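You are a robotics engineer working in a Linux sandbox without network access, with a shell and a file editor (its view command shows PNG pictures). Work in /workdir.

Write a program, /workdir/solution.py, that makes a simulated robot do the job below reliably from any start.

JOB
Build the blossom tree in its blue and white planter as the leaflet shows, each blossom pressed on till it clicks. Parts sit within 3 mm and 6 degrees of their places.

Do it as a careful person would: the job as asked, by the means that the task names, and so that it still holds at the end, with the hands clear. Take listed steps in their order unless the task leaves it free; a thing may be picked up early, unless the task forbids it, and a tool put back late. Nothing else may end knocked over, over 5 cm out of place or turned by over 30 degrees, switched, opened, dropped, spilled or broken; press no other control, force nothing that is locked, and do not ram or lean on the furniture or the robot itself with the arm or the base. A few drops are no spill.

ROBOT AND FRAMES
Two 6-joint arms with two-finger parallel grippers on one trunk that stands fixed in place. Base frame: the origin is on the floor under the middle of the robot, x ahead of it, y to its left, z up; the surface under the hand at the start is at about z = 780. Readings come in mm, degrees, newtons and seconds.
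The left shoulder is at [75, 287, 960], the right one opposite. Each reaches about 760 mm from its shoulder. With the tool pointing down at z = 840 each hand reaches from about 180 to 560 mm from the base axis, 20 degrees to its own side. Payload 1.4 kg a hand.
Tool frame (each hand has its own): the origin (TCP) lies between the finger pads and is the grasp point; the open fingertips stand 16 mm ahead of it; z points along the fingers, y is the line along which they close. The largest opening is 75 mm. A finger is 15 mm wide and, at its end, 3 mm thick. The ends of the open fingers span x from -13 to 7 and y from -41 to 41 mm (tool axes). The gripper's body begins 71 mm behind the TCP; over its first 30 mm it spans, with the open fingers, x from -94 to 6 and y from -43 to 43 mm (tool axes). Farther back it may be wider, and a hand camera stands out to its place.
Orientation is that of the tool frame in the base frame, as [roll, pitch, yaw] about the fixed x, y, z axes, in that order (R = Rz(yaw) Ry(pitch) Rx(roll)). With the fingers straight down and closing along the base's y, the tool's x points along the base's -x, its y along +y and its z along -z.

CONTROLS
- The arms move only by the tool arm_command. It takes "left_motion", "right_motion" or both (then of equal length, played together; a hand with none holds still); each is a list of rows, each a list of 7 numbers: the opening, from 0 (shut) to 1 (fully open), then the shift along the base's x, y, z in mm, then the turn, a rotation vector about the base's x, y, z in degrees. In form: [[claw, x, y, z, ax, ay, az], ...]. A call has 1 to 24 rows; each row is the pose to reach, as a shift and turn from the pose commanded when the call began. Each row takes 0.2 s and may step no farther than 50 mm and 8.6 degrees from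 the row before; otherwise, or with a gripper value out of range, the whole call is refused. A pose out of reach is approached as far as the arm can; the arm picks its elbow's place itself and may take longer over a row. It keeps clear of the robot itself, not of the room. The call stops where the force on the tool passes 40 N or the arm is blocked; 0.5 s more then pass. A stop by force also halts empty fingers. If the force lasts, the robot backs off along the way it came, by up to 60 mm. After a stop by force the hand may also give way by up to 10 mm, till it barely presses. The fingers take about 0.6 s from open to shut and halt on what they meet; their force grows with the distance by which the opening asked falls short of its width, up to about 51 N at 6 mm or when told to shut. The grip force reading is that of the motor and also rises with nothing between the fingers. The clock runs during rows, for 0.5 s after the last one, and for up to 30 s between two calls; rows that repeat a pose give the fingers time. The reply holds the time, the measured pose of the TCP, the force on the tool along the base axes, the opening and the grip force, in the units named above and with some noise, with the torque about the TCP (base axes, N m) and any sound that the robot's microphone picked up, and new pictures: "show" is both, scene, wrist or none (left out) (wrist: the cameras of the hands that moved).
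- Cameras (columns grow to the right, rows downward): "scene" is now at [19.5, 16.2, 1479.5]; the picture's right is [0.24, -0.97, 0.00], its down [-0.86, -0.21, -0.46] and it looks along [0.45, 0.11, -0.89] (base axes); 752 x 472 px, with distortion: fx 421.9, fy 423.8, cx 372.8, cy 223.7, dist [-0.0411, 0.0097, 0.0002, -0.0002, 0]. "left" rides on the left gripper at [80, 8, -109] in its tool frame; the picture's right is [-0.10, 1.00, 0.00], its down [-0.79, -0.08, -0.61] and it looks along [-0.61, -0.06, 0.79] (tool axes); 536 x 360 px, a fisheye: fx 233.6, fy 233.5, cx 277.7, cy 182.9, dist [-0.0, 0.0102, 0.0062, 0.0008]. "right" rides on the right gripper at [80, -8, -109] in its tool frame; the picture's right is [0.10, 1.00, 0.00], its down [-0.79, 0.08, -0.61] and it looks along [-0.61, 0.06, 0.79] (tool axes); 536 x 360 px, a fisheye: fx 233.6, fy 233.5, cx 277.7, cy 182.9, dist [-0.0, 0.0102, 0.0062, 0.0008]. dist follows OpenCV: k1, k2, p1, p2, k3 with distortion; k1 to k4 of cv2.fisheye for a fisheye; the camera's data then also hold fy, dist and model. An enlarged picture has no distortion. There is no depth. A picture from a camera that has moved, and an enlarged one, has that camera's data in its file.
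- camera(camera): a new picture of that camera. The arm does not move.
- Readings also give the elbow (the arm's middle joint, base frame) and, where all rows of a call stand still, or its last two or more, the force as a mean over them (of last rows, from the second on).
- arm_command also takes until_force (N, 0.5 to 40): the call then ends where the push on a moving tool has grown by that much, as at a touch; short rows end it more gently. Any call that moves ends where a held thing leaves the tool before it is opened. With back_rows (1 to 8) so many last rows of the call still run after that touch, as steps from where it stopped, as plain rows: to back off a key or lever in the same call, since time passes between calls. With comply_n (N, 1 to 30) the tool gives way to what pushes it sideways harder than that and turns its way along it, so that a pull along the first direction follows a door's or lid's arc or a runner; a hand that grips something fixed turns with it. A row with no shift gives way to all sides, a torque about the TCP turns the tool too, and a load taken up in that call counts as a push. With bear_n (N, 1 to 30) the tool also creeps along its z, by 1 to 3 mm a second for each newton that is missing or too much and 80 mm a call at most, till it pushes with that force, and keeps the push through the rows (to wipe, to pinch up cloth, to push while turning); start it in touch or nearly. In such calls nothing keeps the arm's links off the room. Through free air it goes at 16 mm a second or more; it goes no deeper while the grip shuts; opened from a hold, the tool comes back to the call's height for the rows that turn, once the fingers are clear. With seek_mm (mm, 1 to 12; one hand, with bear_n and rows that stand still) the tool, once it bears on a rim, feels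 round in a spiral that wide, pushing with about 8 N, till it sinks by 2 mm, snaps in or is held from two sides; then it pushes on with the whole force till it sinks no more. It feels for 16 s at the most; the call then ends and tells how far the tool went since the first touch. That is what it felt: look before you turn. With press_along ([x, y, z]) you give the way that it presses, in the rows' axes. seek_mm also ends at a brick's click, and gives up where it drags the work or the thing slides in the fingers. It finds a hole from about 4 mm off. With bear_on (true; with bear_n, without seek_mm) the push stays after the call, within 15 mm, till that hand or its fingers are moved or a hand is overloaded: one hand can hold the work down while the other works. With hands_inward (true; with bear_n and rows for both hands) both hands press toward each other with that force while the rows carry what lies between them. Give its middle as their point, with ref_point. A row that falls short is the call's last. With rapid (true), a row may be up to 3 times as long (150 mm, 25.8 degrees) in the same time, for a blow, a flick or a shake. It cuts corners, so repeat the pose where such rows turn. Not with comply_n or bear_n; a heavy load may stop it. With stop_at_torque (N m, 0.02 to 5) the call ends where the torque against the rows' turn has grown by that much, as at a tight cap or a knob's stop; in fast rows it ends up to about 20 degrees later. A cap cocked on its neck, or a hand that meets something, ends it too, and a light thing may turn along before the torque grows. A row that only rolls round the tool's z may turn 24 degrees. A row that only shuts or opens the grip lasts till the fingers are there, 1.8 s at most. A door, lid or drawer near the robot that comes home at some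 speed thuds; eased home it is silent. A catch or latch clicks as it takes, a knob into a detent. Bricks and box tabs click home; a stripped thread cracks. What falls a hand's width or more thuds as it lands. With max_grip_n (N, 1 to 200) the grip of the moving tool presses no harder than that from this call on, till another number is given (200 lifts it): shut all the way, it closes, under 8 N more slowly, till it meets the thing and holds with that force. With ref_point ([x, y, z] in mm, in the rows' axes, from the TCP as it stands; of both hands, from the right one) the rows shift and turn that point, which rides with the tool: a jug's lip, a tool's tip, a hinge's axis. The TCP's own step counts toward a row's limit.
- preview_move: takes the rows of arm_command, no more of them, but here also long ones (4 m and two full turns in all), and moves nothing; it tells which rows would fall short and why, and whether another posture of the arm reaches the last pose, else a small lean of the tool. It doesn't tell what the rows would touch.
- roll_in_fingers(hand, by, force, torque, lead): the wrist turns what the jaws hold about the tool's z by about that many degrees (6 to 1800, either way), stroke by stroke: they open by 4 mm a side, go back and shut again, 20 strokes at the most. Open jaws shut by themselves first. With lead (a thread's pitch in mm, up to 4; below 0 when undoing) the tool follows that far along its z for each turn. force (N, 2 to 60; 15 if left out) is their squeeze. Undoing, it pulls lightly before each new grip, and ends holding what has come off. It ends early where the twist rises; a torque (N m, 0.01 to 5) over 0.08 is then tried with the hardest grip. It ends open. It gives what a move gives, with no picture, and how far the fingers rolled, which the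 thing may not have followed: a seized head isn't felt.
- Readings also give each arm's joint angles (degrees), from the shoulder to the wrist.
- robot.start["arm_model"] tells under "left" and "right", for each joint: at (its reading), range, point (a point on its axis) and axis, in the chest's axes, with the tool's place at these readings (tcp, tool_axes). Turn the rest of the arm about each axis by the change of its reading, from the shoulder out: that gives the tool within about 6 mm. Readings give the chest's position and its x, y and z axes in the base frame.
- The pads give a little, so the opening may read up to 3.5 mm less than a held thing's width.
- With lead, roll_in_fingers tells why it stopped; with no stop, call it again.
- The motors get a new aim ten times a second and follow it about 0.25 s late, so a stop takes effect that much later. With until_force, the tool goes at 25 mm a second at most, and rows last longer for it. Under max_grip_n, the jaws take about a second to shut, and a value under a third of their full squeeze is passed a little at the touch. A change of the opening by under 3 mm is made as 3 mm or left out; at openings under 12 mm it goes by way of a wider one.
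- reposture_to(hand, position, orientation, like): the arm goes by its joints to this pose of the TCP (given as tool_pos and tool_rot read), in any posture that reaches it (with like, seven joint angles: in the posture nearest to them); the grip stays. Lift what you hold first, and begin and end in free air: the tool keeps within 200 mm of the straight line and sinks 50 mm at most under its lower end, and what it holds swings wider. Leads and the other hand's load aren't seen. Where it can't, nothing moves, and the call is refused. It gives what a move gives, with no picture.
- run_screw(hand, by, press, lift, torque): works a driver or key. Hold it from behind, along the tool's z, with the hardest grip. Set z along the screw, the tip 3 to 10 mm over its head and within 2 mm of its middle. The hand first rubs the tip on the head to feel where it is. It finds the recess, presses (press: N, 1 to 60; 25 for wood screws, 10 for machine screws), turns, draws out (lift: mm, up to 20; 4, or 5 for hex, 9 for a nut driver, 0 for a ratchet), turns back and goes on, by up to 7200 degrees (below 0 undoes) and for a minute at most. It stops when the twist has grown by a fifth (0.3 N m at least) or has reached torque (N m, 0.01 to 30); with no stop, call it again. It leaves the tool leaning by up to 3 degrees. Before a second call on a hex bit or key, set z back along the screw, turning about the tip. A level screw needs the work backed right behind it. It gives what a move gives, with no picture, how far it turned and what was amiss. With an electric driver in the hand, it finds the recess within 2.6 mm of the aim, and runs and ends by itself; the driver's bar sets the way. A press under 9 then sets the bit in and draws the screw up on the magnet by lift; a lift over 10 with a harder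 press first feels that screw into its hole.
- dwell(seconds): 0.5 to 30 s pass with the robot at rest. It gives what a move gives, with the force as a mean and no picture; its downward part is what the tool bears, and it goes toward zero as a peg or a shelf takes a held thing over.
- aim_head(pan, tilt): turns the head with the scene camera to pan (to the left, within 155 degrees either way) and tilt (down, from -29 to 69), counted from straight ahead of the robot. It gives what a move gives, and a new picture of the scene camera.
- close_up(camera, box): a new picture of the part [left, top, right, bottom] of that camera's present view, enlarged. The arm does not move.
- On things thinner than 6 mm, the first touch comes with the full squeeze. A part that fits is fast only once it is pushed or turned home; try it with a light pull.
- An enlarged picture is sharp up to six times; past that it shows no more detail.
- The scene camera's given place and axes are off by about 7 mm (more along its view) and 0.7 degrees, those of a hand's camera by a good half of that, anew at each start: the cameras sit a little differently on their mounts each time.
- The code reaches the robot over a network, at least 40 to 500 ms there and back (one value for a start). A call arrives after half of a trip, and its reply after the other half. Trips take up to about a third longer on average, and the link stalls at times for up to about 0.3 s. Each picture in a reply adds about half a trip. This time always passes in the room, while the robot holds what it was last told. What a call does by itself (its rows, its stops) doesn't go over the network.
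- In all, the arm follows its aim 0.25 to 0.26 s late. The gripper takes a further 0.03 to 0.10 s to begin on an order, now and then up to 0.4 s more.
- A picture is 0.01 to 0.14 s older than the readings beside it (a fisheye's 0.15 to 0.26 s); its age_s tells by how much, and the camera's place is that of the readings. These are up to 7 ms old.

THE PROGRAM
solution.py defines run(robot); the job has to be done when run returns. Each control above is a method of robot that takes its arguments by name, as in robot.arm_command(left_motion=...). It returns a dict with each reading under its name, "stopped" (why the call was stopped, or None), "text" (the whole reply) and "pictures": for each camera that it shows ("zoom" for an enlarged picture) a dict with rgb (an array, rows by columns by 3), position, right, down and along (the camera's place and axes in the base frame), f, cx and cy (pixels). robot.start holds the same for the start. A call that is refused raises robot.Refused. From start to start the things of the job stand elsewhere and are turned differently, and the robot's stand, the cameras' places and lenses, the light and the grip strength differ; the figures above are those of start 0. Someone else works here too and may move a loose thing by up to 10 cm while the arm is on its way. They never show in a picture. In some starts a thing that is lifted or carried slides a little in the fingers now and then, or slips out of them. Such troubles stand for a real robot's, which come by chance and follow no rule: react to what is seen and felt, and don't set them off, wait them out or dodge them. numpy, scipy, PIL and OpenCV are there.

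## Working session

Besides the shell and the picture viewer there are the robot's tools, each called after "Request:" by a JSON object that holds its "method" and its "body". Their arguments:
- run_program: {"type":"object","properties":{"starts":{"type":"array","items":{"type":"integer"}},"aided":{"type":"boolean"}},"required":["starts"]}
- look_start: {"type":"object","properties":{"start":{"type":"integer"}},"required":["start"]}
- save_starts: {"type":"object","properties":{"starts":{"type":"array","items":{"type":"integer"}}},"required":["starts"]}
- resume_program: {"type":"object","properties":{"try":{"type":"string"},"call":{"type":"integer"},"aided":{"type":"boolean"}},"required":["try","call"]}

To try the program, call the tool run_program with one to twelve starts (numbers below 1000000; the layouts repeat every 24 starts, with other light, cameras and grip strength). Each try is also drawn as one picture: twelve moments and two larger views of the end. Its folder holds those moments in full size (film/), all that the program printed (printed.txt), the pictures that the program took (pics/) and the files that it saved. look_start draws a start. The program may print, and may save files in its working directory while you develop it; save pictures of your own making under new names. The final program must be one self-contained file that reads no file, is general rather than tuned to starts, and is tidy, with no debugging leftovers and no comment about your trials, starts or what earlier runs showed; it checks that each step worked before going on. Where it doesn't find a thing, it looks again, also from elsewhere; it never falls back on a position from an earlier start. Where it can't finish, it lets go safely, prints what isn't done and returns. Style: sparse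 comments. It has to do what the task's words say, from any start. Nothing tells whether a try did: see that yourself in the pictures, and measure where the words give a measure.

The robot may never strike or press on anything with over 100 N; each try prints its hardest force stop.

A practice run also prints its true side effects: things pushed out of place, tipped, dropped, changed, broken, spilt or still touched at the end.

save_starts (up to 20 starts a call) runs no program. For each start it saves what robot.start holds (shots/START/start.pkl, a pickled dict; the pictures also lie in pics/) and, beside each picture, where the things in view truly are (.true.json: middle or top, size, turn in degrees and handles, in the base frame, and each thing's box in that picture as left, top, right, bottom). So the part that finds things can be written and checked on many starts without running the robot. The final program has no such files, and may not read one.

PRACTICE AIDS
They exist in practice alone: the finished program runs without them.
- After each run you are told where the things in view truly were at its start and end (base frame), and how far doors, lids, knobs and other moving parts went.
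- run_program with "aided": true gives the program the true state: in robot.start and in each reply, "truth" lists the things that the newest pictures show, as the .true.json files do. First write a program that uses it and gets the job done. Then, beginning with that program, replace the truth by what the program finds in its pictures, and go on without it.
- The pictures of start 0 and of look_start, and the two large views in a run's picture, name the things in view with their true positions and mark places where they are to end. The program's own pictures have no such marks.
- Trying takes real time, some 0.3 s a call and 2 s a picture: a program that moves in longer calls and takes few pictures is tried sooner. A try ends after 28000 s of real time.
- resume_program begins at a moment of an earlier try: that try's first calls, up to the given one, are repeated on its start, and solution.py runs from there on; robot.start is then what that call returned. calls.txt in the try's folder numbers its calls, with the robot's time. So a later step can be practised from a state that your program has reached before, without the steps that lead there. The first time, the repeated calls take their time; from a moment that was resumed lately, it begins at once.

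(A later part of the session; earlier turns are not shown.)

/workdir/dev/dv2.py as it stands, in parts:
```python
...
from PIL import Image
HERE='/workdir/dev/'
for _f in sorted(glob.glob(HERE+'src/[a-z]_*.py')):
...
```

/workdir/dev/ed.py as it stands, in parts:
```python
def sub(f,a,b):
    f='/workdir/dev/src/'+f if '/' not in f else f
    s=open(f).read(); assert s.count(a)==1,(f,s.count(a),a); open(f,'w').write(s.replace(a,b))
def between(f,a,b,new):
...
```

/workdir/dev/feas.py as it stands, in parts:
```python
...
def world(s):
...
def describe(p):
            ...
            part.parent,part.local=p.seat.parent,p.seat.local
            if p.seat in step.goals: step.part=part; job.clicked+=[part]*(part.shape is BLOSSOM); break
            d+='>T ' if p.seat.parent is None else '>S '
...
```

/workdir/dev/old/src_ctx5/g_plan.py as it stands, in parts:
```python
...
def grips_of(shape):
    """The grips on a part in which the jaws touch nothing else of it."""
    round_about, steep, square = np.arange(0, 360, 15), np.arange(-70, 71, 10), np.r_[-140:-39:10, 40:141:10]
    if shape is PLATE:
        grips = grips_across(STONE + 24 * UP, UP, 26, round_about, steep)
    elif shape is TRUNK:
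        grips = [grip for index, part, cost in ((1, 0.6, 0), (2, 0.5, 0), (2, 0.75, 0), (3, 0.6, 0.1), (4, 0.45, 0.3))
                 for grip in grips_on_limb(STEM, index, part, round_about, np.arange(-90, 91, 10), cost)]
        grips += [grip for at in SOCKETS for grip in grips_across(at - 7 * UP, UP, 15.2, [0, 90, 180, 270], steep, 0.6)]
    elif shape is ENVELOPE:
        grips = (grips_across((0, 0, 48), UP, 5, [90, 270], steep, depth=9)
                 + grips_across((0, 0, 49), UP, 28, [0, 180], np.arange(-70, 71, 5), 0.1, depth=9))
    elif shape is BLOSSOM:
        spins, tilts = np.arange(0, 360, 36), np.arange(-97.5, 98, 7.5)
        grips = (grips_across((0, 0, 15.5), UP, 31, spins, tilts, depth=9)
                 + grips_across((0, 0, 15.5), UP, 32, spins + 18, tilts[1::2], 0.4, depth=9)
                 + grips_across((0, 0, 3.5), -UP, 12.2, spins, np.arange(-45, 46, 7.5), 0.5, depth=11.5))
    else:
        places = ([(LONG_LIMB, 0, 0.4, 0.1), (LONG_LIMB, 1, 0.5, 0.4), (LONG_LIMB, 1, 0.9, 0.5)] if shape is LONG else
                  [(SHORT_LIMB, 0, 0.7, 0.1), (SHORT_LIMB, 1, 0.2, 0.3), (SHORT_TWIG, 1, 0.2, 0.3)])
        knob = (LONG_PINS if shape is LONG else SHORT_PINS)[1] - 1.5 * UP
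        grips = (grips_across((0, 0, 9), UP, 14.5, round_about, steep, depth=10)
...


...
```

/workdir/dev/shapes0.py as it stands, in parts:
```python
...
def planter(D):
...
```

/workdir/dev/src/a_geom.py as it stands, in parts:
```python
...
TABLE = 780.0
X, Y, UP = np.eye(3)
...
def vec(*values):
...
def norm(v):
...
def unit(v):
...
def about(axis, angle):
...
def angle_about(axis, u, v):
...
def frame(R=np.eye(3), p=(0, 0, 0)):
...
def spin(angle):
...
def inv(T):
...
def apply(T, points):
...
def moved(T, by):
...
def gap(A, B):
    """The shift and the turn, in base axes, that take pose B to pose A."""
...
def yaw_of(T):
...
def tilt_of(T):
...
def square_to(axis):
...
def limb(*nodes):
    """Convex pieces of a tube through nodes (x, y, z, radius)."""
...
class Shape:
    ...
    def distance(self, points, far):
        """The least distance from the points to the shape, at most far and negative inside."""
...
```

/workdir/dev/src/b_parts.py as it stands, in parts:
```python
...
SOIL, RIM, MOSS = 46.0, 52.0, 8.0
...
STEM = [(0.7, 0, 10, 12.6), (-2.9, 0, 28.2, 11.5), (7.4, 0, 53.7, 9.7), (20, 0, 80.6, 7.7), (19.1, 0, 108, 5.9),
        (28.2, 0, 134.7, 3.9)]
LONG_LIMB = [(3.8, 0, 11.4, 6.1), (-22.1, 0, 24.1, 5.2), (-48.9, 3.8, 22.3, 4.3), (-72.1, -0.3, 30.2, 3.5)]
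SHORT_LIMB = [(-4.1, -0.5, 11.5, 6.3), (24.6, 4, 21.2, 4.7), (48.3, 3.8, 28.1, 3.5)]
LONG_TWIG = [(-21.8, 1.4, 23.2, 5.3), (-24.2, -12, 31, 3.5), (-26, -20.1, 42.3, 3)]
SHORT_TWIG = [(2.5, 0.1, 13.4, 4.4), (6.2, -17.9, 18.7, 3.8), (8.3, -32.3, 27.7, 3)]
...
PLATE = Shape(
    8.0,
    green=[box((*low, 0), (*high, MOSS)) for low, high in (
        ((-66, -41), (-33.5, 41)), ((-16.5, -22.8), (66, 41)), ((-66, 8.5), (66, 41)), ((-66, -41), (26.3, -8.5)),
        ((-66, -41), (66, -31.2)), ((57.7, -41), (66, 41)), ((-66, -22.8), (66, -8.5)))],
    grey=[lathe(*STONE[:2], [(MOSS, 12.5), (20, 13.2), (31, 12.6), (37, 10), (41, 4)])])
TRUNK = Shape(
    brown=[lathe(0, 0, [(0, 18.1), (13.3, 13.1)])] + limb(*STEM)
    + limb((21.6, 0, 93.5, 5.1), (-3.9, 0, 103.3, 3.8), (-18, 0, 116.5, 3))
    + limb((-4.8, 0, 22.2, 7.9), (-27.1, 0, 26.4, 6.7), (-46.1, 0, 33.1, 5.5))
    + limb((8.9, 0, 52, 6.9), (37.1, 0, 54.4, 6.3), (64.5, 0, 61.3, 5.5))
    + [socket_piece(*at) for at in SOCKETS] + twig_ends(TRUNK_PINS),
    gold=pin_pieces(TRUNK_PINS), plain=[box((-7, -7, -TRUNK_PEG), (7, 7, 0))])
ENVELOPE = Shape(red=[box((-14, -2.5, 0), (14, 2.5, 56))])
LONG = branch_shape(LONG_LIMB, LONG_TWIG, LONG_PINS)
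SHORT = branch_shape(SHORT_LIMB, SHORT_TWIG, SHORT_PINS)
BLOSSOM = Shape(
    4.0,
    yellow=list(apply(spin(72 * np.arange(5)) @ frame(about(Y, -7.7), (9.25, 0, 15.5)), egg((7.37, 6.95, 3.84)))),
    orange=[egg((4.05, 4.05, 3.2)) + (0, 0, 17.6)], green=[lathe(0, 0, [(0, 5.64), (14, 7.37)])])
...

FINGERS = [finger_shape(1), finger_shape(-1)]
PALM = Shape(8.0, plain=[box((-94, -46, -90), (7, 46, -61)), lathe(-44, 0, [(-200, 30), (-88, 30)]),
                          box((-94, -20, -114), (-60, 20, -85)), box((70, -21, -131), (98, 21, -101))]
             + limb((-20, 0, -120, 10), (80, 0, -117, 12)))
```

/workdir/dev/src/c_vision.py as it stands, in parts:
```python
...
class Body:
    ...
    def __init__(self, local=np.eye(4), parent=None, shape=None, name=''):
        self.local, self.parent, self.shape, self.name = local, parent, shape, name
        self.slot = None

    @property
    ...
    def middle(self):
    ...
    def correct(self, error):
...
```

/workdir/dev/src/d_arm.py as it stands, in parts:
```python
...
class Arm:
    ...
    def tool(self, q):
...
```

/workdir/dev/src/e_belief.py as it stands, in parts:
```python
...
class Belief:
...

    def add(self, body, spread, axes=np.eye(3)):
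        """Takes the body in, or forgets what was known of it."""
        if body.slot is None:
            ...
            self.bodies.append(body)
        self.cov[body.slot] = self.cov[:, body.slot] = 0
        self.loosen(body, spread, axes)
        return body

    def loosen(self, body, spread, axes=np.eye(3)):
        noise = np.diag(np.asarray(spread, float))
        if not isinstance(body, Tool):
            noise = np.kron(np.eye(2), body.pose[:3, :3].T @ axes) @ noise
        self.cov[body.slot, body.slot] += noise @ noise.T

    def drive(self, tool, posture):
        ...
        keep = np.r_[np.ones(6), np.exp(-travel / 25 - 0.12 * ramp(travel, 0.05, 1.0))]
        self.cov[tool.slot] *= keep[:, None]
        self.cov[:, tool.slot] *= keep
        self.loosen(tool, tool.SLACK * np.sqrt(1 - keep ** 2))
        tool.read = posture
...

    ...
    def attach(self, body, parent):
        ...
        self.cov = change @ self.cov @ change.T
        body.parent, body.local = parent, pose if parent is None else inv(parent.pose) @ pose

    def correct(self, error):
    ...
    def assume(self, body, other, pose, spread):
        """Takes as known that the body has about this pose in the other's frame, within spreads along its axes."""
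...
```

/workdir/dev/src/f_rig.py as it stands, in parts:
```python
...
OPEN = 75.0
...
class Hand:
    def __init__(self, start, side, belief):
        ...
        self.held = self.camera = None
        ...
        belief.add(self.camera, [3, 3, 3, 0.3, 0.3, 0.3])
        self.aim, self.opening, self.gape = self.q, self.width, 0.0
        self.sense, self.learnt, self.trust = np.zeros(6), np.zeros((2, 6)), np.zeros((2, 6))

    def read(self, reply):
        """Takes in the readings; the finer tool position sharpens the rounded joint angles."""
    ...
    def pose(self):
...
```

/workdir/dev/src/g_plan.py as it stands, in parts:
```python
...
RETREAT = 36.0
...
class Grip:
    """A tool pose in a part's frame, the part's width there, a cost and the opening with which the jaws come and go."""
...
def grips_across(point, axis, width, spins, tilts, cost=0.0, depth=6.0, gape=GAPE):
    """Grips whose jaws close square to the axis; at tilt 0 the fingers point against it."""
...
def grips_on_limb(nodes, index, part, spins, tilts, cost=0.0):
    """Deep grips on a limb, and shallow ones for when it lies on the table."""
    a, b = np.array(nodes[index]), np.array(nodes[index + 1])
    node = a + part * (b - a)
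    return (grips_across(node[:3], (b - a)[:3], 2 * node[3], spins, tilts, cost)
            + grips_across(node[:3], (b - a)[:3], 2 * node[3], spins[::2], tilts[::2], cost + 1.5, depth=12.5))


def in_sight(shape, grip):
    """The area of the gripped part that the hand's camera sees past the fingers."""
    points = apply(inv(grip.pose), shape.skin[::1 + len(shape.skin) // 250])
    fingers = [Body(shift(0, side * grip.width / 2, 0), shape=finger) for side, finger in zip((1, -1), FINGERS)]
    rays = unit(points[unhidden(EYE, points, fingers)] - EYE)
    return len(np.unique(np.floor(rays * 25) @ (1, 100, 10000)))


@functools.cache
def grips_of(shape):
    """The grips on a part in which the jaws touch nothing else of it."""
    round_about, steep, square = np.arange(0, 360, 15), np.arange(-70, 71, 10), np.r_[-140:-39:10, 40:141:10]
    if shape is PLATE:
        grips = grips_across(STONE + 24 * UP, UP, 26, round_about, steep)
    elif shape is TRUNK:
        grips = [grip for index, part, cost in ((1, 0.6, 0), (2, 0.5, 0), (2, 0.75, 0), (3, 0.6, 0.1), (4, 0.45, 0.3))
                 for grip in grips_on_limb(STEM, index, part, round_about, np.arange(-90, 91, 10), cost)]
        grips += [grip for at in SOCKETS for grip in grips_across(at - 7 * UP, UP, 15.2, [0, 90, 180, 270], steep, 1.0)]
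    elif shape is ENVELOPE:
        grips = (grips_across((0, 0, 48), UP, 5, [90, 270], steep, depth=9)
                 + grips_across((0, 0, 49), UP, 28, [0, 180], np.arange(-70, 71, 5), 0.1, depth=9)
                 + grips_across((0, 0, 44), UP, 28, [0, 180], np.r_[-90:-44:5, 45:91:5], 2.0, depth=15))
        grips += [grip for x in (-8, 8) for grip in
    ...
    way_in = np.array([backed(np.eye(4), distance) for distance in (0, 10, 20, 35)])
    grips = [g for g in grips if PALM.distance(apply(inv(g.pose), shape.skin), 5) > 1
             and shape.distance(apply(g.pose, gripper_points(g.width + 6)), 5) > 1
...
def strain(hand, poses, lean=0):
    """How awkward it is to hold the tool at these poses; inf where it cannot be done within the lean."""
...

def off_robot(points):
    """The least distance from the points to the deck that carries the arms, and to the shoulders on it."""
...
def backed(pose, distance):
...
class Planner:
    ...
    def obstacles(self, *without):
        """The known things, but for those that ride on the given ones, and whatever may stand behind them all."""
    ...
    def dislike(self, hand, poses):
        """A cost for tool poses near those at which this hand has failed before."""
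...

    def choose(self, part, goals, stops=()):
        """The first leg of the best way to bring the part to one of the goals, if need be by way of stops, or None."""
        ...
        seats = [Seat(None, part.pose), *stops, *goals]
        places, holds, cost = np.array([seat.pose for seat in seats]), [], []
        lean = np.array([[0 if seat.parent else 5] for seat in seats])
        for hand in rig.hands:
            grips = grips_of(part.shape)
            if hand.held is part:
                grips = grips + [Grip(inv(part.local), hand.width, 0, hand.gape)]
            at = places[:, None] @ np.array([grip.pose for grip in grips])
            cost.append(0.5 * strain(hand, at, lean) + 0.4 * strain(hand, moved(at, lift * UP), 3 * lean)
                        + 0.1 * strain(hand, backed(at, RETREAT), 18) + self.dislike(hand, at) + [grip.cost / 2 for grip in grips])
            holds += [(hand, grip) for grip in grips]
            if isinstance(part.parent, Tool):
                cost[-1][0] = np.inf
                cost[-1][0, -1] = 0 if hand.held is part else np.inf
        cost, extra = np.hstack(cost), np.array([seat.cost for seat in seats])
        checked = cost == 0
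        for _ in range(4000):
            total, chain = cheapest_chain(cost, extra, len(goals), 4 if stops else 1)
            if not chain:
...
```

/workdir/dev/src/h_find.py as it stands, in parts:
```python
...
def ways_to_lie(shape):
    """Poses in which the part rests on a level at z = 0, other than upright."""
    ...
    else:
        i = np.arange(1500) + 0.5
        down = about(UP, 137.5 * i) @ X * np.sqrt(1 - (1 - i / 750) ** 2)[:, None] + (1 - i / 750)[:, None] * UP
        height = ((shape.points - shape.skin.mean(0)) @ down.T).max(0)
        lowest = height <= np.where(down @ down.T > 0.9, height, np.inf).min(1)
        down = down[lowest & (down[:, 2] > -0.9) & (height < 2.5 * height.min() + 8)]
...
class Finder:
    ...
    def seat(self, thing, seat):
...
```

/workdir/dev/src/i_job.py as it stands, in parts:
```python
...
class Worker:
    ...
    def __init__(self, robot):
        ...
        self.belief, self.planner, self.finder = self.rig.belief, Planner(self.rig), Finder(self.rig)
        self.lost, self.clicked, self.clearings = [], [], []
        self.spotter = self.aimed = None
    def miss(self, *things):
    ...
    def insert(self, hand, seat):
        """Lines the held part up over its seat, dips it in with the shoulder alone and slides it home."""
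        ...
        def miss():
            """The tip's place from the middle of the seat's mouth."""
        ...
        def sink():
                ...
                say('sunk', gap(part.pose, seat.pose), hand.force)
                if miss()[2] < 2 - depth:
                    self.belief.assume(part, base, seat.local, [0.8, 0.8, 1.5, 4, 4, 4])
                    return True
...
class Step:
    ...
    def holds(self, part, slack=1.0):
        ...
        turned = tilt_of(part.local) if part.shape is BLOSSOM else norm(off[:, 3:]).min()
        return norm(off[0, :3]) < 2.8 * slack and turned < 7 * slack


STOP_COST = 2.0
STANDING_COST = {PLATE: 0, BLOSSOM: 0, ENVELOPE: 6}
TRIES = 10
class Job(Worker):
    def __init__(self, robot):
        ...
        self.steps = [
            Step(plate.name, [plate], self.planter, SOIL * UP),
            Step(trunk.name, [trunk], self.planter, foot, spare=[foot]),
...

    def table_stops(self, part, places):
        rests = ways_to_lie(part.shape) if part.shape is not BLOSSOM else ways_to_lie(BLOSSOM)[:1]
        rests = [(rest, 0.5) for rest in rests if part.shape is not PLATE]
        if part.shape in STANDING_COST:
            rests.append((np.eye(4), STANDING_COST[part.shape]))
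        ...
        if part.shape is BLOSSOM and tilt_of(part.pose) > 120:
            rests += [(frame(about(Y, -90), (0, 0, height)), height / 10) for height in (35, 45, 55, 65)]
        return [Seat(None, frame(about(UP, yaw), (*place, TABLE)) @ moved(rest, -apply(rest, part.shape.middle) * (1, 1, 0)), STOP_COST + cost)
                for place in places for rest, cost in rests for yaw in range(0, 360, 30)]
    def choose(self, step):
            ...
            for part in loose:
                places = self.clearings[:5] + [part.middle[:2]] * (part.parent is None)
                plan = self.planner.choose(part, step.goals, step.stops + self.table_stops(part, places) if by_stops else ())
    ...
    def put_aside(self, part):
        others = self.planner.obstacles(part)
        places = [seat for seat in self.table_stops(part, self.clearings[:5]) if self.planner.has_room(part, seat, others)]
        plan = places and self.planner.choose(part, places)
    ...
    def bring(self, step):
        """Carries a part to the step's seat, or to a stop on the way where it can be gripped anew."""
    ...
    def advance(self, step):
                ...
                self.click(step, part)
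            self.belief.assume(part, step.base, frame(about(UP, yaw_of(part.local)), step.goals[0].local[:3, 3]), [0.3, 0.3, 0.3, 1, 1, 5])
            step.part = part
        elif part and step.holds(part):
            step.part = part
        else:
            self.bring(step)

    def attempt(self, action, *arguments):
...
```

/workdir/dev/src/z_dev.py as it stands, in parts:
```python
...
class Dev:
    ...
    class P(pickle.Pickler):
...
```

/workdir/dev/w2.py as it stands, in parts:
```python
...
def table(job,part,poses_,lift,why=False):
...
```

```bash
cd /workdir/dev; cat > /tmp/p1.py <<'E'
import sys; sys.path.insert(0,'/workdir/dev')
from ed import *
b='b_parts.py'; c='c_vision.py'; e='e_belief.py'; g='g_plan.py'; f='f_rig.py'; h='h_find.py'; j='i_job.py'
# A
sub(f,'''self.aim, self.opening, self.gape = self.q, self.width, 0.0''','''self.aim, self.opening, self.gape = self.q, min(self.width, OPEN), 0.0''')
# B
sub(c,'''        self.slot = None
''','''        self.slot = self.rest = None
''')
sub(e,'''        self.cov[body.slot] = self.cov[:, body.slot] = 0
''','''        self.cov[body.slot], self.cov[:, body.slot], body.rest = 0, 0, None
''')
sub(e,'''    def loosen(self, body, spread, axes=np.eye(3)):
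        noise = np.diag(np.asarray(spread, float))
        if not isinstance(body, Tool):
            noise = np.kron(np.eye(2), body.pose[:3, :3].T @ axes) @ noise
        self.cov[body.slot, body.slot] += noise @ noise.T
''','''    def loosen(self, body, spread):
        """Allows for a chance move of the body; one that rests in a seat stays within the seat's play."""
        noise = np.diag(np.asarray(spread, float))
        if body.rest is not None:
            play = np.repeat(PLAY[body.shape], (2, 1, 2, 1))
            noise = np.diag(np.minimum(spread, play))
            keep = np.sqrt(1 - np.square(noise.diagonal() / play))
            self.fade(body, keep)
            body.correct((1 - keep) * gap(inv(body.local) @ body.rest, np.eye(4)))
        elif not isinstance(body, Tool):
            noise = np.kron(np.eye(2), body.pose[:3, :3].T) @ noise
        self.cov[body.slot, body.slot] += noise @ noise.T

    def fade(self, body, keep):
        self.cov[body.slot] *= keep[:, None]
        self.cov[:, body.slot] *= keep
''')
sub(e,'''    def add(self, body, spread, axes=np.eye(3)):''','''    def add(self, body, spread):''')
sub(e,'''self.loosen(body, spread, axes)''','''self.loosen(body, spread)''')
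sub(e,'''        self.cov[tool.slot] *= keep[:, None]
        self.cov[:, tool.slot] *= keep
''','''        self.fade(tool, keep)
''')
sub(e,'''        body.parent, body.local = parent, pose if parent is None else inv(parent.pose) @ pose
''','''        body.parent, body.local, body.rest = parent, pose if parent is None else inv(parent.pose) @ pose, None
''')
sub(b,'''FINGERS = [''','''# A seated part's play: sideways, up and down, in lean and in yaw.
PLAY = {PLATE: (0.8, 0.4, 0.3, 0.8), TRUNK: (0.5, 0.4, 1.5, 1.5), ENVELOPE: (0.7, 0.6, 3, 1.5), LONG: (0.5, 0.5, 2.5, 2),
        SHORT: (0.5, 0.5, 2.5, 2), BLOSSOM: (0.2, 0.3, 0.7, 3)}

FINGERS = [''')
sub(j,'''miss()[2] < 2 - depth:
                    self.belief.assume(part, base, seat.local, [0.8, 0.8, 1.5, 4, 4, 4])''','''miss()[2] < min(depth / 2, 4.7) - depth:
                    self.belief.assume(part, base, seat.local, [0.8, 0.8, 1, 4, 4, 4])''')
sub(j,'''        return norm(off[0, :3]) < 2.8 * slack and turned < 7 * slack
''','''        return norm(off[0, :3] * (1, 1, 0.8)) < 2.8 * slack and turned < 7 * slack

    def close(self, part):
        """Notes that the part now rests in the nearest of the right seats."""
        goal = min(self.goals, key=lambda goal: norm(gap(part.local, goal.local)))
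        self.part, part.rest = part, goal.local
        if part.shape is BLOSSOM:
            part.rest = frame(about(UP, yaw_of(part.local)), goal.local[:3, 3])
''')
sub(j,'''            self.belief.assume(part, step.base, frame(about(UP, yaw_of(part.local)), step.goals[0].local[:3, 3]), [0.3, 0.3, 0.3, 1, 1, 5])
            step.part = part
        elif part and step.holds(part):
            step.part = part
        else:
            self.bring(step)
''','''            step.close(part)
            self.belief.assume(part, step.base, part.rest, [0.3, 0.3, 0.3, 1, 1, 5])
        elif part and step.holds(part):
            step.close(part)
            if part.shape is TRUNK:
                self.fast.append(self.steps[0].part)
        else:
            self.bring(step)
''')
s=open('/workdir/dev/src/'+j).read().replace('self.clicked','self.fast'); open('/workdir/dev/src/'+j,'w').write(s)
s=open('/workdir/dev/feas.py').read().replace('job.clicked','job.fast'); open('/workdir/dev/feas.py','w').write(s)
sub(j,'''self.planter, SOIL * UP),''','''self.planter, (SOIL + 0.4) * UP),''')
# C
sub(b,'''LONG_LIMB = [''','''TRUNK_ARMS = [[(-4.8, 0, 22.2, 7.9), (-27.1, 0, 26.4, 6.7), (-46.1, 0, 33.1, 5.5)],
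              [(8.9, 0, 52, 6.9), (37.1, 0, 54.4, 6.3), (64.5, 0, 61.3, 5.5)]]
TRUNK_TWIG = [(21.6, 0, 93.5, 5.1), (-3.9, 0, 103.3, 3.8), (-18, 0, 116.5, 3)]
LONG_LIMB = [''')
sub(b,''' + limb(*STEM)
    + limb((21.6, 0, 93.5, 5.1), (-3.9, 0, 103.3, 3.8), (-18, 0, 116.5, 3))
    + limb((-4.8, 0, 22.2, 7.9), (-27.1, 0, 26.4, 6.7), (-46.1, 0, 33.1, 5.5))
    + limb((8.9, 0, 52, 6.9), (37.1, 0, 54.4, 6.3), (64.5, 0, 61.3, 5.5))
''',''' + limb(*STEM) + limb(*TRUNK_TWIG) + limb(*TRUNK_ARMS[0]) + limb(*TRUNK_ARMS[1])
''')
sub(g,'''    """Deep grips on a limb, and shallow ones for when it lies on the table."""
    a, b = np.array(nodes[index]), np.array(nodes[index + 1])
    node = a + part * (b - a)
    return (grips_across(node[:3], (b - a)[:3], 2 * node[3], spins, tilts, cost)
            + grips_across(node[:3], (b - a)[:3], 2 * node[3], spins[::2], tilts[::2], cost + 1.5, depth=12.5))
''','''    a, b = np.array(nodes[index]), np.array(nodes[index + 1])
    node = a + part * (b - a)
    return grips_across(node[:3], (b - a)[:3], 2 * node[3], spins, tilts, cost)


def grips_when_lying(shape):
    """Grips with level jaws on each limb, for each way in which the part may lie on the table."""
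    stub = [(0, 0, 2, 7.5), (0, 0, 16, 7)]
    limbs = {TRUNK: [STEM, TRUNK_TWIG, *TRUNK_ARMS, [(0, 0, -26, 7), (0, 0, -6, 7)]],
             LONG: [LONG_LIMB, LONG_TWIG, stub], SHORT: [SHORT_LIMB, SHORT_TWIG, stub],
             ENVELOPE: [[(0, 0, 36, 14), (0, 0, 56, 14)], [(-9, 0, 28, 28), (9, 0, 28, 28)]]}
    grips = []
    for rest, nodes in itertools.product(ways_to_lie(shape), limbs.get(shape, [])):
        for a, b in zip(np.array(nodes), np.array(nodes)[1:]):
            node, along = (a + b) / 2, rest[:3, :3] @ unit((b - a)[:3])
            point = apply(rest, node[:3])
            flat = frame(about(UP, angle_about(UP, square_to(UP), np.cross(along, UP))), point)
            for tilt in np.arange(-60, 61, 7.5) if abs(along[2]) < 0.75 else ():
                depth = np.clip(17.5 - (point[2] - 2.5) / np.cos(np.radians(tilt)), 6, 15.5)
                for grip in grips_across((0, 0, 0), UP, 2 * node[3], [0, 180], [tilt], 1 + depth / 10, depth):
                    grip.pose = inv(rest) @ flat @ grip.pose
                    grips.append(grip)
    return grips
''')
sub(g,'''np.arange(-70, 71, 5), 0.1, depth=9)
                 + grips_across((0, 0, 44), UP, 28, [0, 180], np.r_[-90:-44:5, 45:91:5], 2.0, depth=15))''','''np.arange(-70, 71, 5), 0.1, depth=9))''')
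sub(g,'''    grips = [g for g in grips if PALM''','''    grips = [g for g in grips + grips_when_lying(shape) if PALM''')
sub(g,'''def off_robot(points):''','''def over_table(poses, openings):
    """Whether the gripper's corners clear the table at these poses."""
    rises = poses[..., 2, :]
    corners = [(x, openings / 2 + y, z, 0) for x, y, z in ((-1.9, 0, 16), (3.4, 0, 16), (-6, 1, 13), (7, 1, 13), (-18, 3, 0))]
    return np.all([rises[..., 3] + rises[..., 0] * x - np.abs(rises[..., 1]) * y + rises[..., 2] * z > TABLE + margin
                   for x, y, z, margin in corners + [(-94, 46, -61, 18), (98, 21, -101, 18)]], 0)


def off_robot(points):''')
between(g,'''        places, holds, cost = np.array''','''        checked = cost == 0''','''        places, holds, cost = np.array([seat.pose for seat in seats]), [], []
        for hand in rig.hands:
            grips = grips_of(part.shape) + [Grip(inv(part.local), hand.width, 0, hand.gape)] * (hand.held is part)
            holds += [(hand, grip) for grip in grips]
            cost.append(self.awkwardness(hand, grips, seats, lift))
            if isinstance(part.parent, Tool):
                cost[-1][0] = np.inf
                cost[-1][0, -1] = 0 if hand.held is part else np.inf
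        cost, extra = np.hstack(cost), np.array([seat.cost for seat in seats])
        shared = np.isfinite(cost).sum(0) > 1
        cost, holds = cost[:, shared], list(itertools.compress(holds, shared))
''')
sub(g,'''        for _ in range(4000):
            total''','''        for _ in range(4000 if holds else 0):
            total''')
sub(g,'''    def choose(self, part, goals, stops=()):''','''    def awkwardness(self, hand, grips, seats, lift):
        """For each seat and grip, what it costs the arm to work there; inf where it cannot."""
        at = np.array([seat.pose for seat in seats])[:, None] @ np.array([grip.pose for grip in grips])
        cost = np.full(at.shape[:2], np.inf)
        place, hold = np.nonzero(over_table(at, np.array([grip.opening for grip in grips])))
        at, lean = at[place, hold], np.array([0 if seat.parent else 5 for seat in seats])[place]
        if len(at):
            cost[place, hold] = (0.5 * strain(hand, at, lean) + 0.4 * strain(hand, moved(at, lift * UP), 3 * lean)
                                 + 0.1 * strain(hand, backed(at, RETREAT), 18) + self.dislike(hand, at))
        return cost + [grip.cost / 2 for grip in grips]

    def choose(self, part, goals, stops=()):''')
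E
python3 /tmp/p1.py; grep -n "axes" src/e_belief.py src/i_job.py src/h_find.py | head; python3 z7.py 2>&1 | cut -c1-300; python3 - <<'E'
import sys; sys.path.insert(0,'/workdir/dev')
from dv2 import *
for s in (TRUNK,LONG,SHORT,ENVELOPE,PLATE,BLOSSOM):
    t=time.time(); print(len(grips_of(s)),len(grips_when_lying(s)),[r[2].round(2).tolist() for r in ways_to_lie(s)],round(time.time()-t))
E
```

```text
src/e_belief.py:101:        """Takes as known that the body has about this pose in the other's frame, within spreads along its axes."""
[[  0.95  -0.03   0.31 527.57]
 [ -0.31  -0.08   0.95 403.75]
 [ -0.01  -1.    -0.08 802.77]
 [  0.     0.     0.     1.  ]] None [array([273.05, -33.76]), array([265.83,  15.71]), array([280.27, -83.24]), array([ 441.09, -129.97]), array([ 376.91, -136.  ])]
rest [ 0.11  0.99 -0.08 17.94]
rest [ 0.07 -1.   -0.07 18.01]
0 left 703 23 13 [([1.0, -4.0, 36.0], [0.1, 0.8, 0.5]), ([1.0, -5.0, 37.0], [0.1, 0.9, 0.4]), ([1.0, -5.0, 37.0], [0.0, 0.9, 0.3]), ([22.0, -4.0, 115.0], [0.1, 0.8, 0.6]), ([22.0, -6.0, 115.0], [0.1, 0.8, 0.5]), ([0.0, -2.0, -22.0], [-0.0, 0.7, 0.8])]
0 right 703 0 0 []
60 left 703 23 13 [([1.0, -4.0, 36.0], [0.1, 0.8, 0.5]), ([1.0, -5.0, 37.0], [0.1, 0.9, 0.4]), ([1.0, -5.0, 37.0], [0.0, 0.9, 0.3]), ([22.0, -4.0, 115.0], [0.1, 0.8, 0.6]), ([22.0, -6.0, 115.0], [0.1, 0.8, 0.5]), ([0.0, -2.0, -22.0], [-0.0, 0.7, 0.8])]
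60 right 703 0 0 []
703 816 [[0.11, 0.99, -0.08, 17.94], [0.07, -1.0, -0.07, 18.01]] 2
723 408 [[-0.06, -0.95, -0.29, 11.43], [0.26, 0.88, 0.4, 11.17]] 1
739 306 [[0.4, -0.41, -0.82, 17.92], [-0.55, 0.63, 0.55, 13.19]] 1
374 170 [[-0.02, -1.0, -0.03, 4.41], [0.07, 1.0, -0.01, 3.75], [1.0, 0.02, -0.0, 14.24]] 0
302 0 [[-0.01, 0.57, -0.82, 30.88]] 0
520 0 [[0.82, 0.0, 0.57, 4.62], [-0.0, 0.0, -1.0, 20.69]] 0
```

```bash
cd /workdir/dev; cat > /tmp/p1.py <<'E'
import sys; sys.path.insert(0,'/workdir/dev')
from ed import *
b='b_parts.py'; c='c_vision.py'; e='e_belief.py'; g='g_plan.py'; f='f_rig.py'; h='h_find.py'; j='i_job.py'
between(h,'''        i = np.arange(1500) + 0.5''','''        lowest =''','''        down = np.unique(ConvexHull(shape.points).equations[:, :3].round(4), axis=0)
        height = ((shape.points - shape.skin.mean(0)) @ down.T).max(0)
''')
sub(j,'''    def table_stops(self, part, places):
        rests = ways_to_lie(part.shape) if part.shape is not BLOSSOM else ways_to_lie(BLOSSOM)[:1]
        rests = [(rest, 0.5) for rest in rests if part.shape is not PLATE]
''','''    def free_places(self):
        """Where things have been taken from the table, and the bare strip from there to the rack."""
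        if not self.clearings or self.rack not in self.rig.things:
            return self.clearings
        first, last = self.clearings[0], apply(self.rack.pose, (0, -90, 0))[:2]
        return self.clearings[:5] + [(x, y) for x in np.arange(NEAREST, self.planter.middle[0] + 30, 55)
                                     for y in np.arange(max(first[1], self.planter.middle[1] - 30), last[1], 55)]

    def table_stops(self, part, places):
        rests = [(rest, 0.5) for rest in ways_to_lie(part.shape)[:1 if part.shape is BLOSSOM else 2] if part.shape is not PLATE]
''')
sub(j,'''            rests += [(frame(about(Y, -90), (0, 0, height)), height / 10) for height in (35, 45, 55, 65)]
''','''            rests += [(frame(about(Y, -tilt), (0, 0, 17 + fall)), tilt / 30 + fall / 4) for tilt in (80, 95) for fall in (0, 10, 25)]
''')
sub(j,'''places = self.clearings[:5] + [part''','''places = self.free_places() + [part''')
sub(j,'''        places = [seat for seat in self.table_stops(part, self.clearings[:5]) if''','''        places = [seat for seat in self.table_stops(part, self.free_places()) if''')
sub(j,'''STOP_COST = 2.0
''','''NEAREST = 245.0
STOP_COST = 2.0
''')
E
python3 /tmp/p1.py; python3 - <<'E'
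import sys; sys.path.insert(0,'/workdir/dev')
from dv2 import *
for s in (TRUNK,LONG,SHORT,ENVELOPE,PLATE,BLOSSOM):
    t=time.time(); print(len(grips_of(s)),len(grips_when_lying(s)),[r[2].round(2).tolist() for r in ways_to_lie(s)],round(time.time()-t))
E
cat > mc.py <<'E'
from feas import *
# mc.py kind n seed : dropped part, is there a chain?
kind=sys.argv[1]; n=int(sys.argv[2]); r=np.random.default_rng(int(sys.argv[3]))
idx={'trunk':1,'env':2,'long':3,'short':4,'ud':5,'lie':5}[kind]
for it in range(n):
    s=int(r.integers(24)); job=world(s); P=job.planner; M=job.steps[0].parts[0]; job.clearings=[apply(M.pose,(x,0,0))[:2] for x in (0,-50,50)]
    k=idx+int(r.integers(6))*(idx==5)
    for st in job.steps[:k]:
        p=[p for p in st.parts if p in job.rig.things and p.parent in (None,job.rack)]
        if not p: continue
        p=p[0]; p.parent,p.local=st.base,st.goals[0].local; st.part=p; job.fast+=[p]*(p.shape is BLOSSOM)
    step=job.steps[k]; c=[p for p in step.parts if p in job.rig.things and p.parent in (None,job.rack)]
    if not c: continue
    part=c[0]; job.lost+=c[1:]; src=part.middle; others=P.obstacles(part)[:-1]
    while True:
        w=ways_to_lie(part.shape); rest=w[1] if kind=='ud' else w[0] if kind=='lie' else w[r.integers(2)]
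        at=src+r.uniform()*(job.planter.middle-src)+r.normal(0,60,3)
        pose=spin(r.uniform(0,360))@rest; pose=moved(pose,vec(*(at-apply(pose,part.shape.middle))[:2],TABLE))
        if job.rack.shape.distance(apply(inv(job.rack.pose),apply(pose,part.shape.skin)),2)<1: pose=moved(pose,8.5*UP)
        if at[0]>215 and all(o.shape.distance(apply(inv(o.pose),apply(pose,part.shape.skin)),2)>0 for o in others): break
    part.parent,part.local=None,pose; t0=time.time(); d='%2d (%.0f,%.0f,%.0f) '%(s,*part.middle)
    for i in range(5):
        try: part,p=job.choose(step)
        except Trouble: d+='NONE'; break
        d+=describe(p); part.parent,part.local=p.seat.parent,p.seat.local
        if p.seat in step.goals: break
        d+='>T(%.0f,%.0f,%.0f|%.0f) '%(*part.middle,tilt_of(part.pose)) if p.seat.parent is None else '>S '
        if part.shape is BLOSSOM and 75<tilt_of(part.pose)<100: q=spin(yaw_of(part.pose@frame(about(Y,tilt_of(part.pose)))))@ways_to_lie(BLOSSOM)[0]; part.local=moved(q,vec(*part.pose[:2,3],780))
    print(kind,d,'%.0fs'%(time.time()-t0),flush=True)
E
(timeout 500 python3 mc.py trunk 14 1 > /tmp/f1.txt 2>&1 & timeout 500 python3 mc.py ud 10 1 > /tmp/f2.txt 2>&1; wait); cat /tmp/f1.txt /tmp/f2.txt
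```

```text
708 816 [[0.04, 0.99, -0.1, 18.0], [0.04, -0.99, -0.1, 18.0]] 2
796 748 [[0.51, 0.29, 0.81, 15.75], [0.27, 0.87, 0.41, 10.86], [0.09, -0.35, -0.93, 47.72], [-0.09, -0.91, -0.4, 12.92]] 2
792 986 [[0.96, 0.27, -0.04, 7.37], [0.92, -0.35, -0.18, 9.62], [0.39, -0.43, -0.82, 17.37], [0.05, -0.05, -1.0, 39.43], [-0.26, 0.97, -0.0, 38.25], [-0.57, 0.63, 0.53, 13.06], [-0.59, 0.66, -0.47, 46.3], [-0.67, 0.74, 0.0, 34.51]] 2
408 204 [[1.0, 0.0, 0.0, 14.0], [-0.0, 1.0, 0.0, 2.5], [-0.0, -1.0, 0.0, 2.5], [-1.0, 0.0, 0.0, 14.0]] 0
302 0 [] 0
520 0 [[0.82, 0.0, 0.57, 4.62], [-0.0, 0.0, -1.0, 20.69]] 0
trunk 11 (564,240,801) l8.4 w21 t82>T(355,120,792|96) l3.4 w15 t70 4s
trunk 15 (443,242,801) l7.7 w15 t60>S l1.7 w10 t38 1s
trunk 13 (566,182,801) l8.0 w21 t116>T(245,187,792|96) l3.5 w15 t70 2s
trunk 23 (457,164,792) l13.0 w14 t81>T(300,13,792|96) r8.0 w15 t70>S l1.7 w10 t39 3s
trunk  9 (261,189,801) l12.0 w14 t81>T(284,19,792|96) r7.6 w10 t89>S r0.9 w13 t28 3s
trunk 10 (568,226,801) l11.5 w10 t89>S l0.8 w13 t28 1s
trunk 23 (341,65,792) l4.5 w7 t91 1s
trunk  8 (367,43,792) r10.0 w7 t96>S r1.3 w13 t28 1s
trunk  1 (668,369,792) l14.7 w10 t74>T(379,59,792|96) r8.0 w15 t70>S r2.0 w16 t45 3s
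trunk 11 (345,208,801) l12.7 w7 t106>T(245,120,792|96) r7.6 w15 t70>S l1.6 w10 t39 2s
trunk  6 (510,104,792) l7.9 w21 t116>T(245,-53,792|96) r3.7 w15 t70 2s
trunk 11 (577,308,801) l13.4 w21 t110>T(300,120,792|96) r8.4 w10 t89>S l1.6 w10 t39 3s
trunk 19 (628,120,792) l10.1 w15 t70>T(245,-33,792|96) l4.0 w15 t70 1s
trunk  2 (518,258,792) l8.2 w15 t60>S l0.3 w16 t25 1s
ud 11 (476,-29,790) l16.9 w12 t158>T(300,175,790|180) l13.4 w12 t142>T(403,120,807|95) l2.2 w32 t60 33s
ud 23 (375,87,790) l14.3 w12 t142>T(376,-37,807|95) l1.9 w32 t75 9s
ud 11 (365,-25,790) r13.8 w12 t142>T(300,340,807|95) l2.5 w32 t45 11s
ud 17 (397,83,790) r19.6 w12 t165>T(245,110,790|180) l13.6 w12 t142>T(293,-55,807|95) l1.8 w32 t75 15s
ud  8 (394,-109,790) r18.6 w12 t180>T(312,-111,790|180) r13.4 w12 t142>T(322,-11,807|95) r2.4 w31 t52 43s
ud 13 (484,-79,790) NONE 12s
ud 18 (475,-263,790) r16.8 w12 t158>T(245,202,790|180) l13.3 w12 t142>T(300,37,807|95) l1.5 w32 t75 60s
ud 16 (374,-106,790) r16.7 w12 t150>T(355,70,822|95) r1.7 w32 t75 33s
ud  6 (521,-303,790) r18.9 w12 t142>T(245,57,790|180) l13.4 w12 t142>T(292,-22,807|95) l1.6 w32 t75 21s
ud  0 (393,-124,790) r13.8 w12 t142>T(355,183,807|95) l3.1 w31 t60 8s
```

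```bash
cd /workdir/dev; wc -l src/*; cat mk2.sh
```

```text
   188 src/a_geom.py
    91 src/b_parts.py
   244 src/c_vision.py
    67 src/d_arm.py
   157 src/e_belief.py
   250 src/f_rig.py
   362 src/g_plan.py
   193 src/h_find.py
   652 src/i_job.py
   108 src/z_dev.py
  2312 total
#!/bin/bash
# mk2.sh [experiment.py] : dev build ; mk2.sh final : clean build
cd /workdir/dev
if [ "$1" = final ]; then cat src/[a-y]_*.py > ../solution.py; else cat src/[a-z]_*.py $1 > ../solution.py; fi
python3 -m py_compile ../solution.py
```

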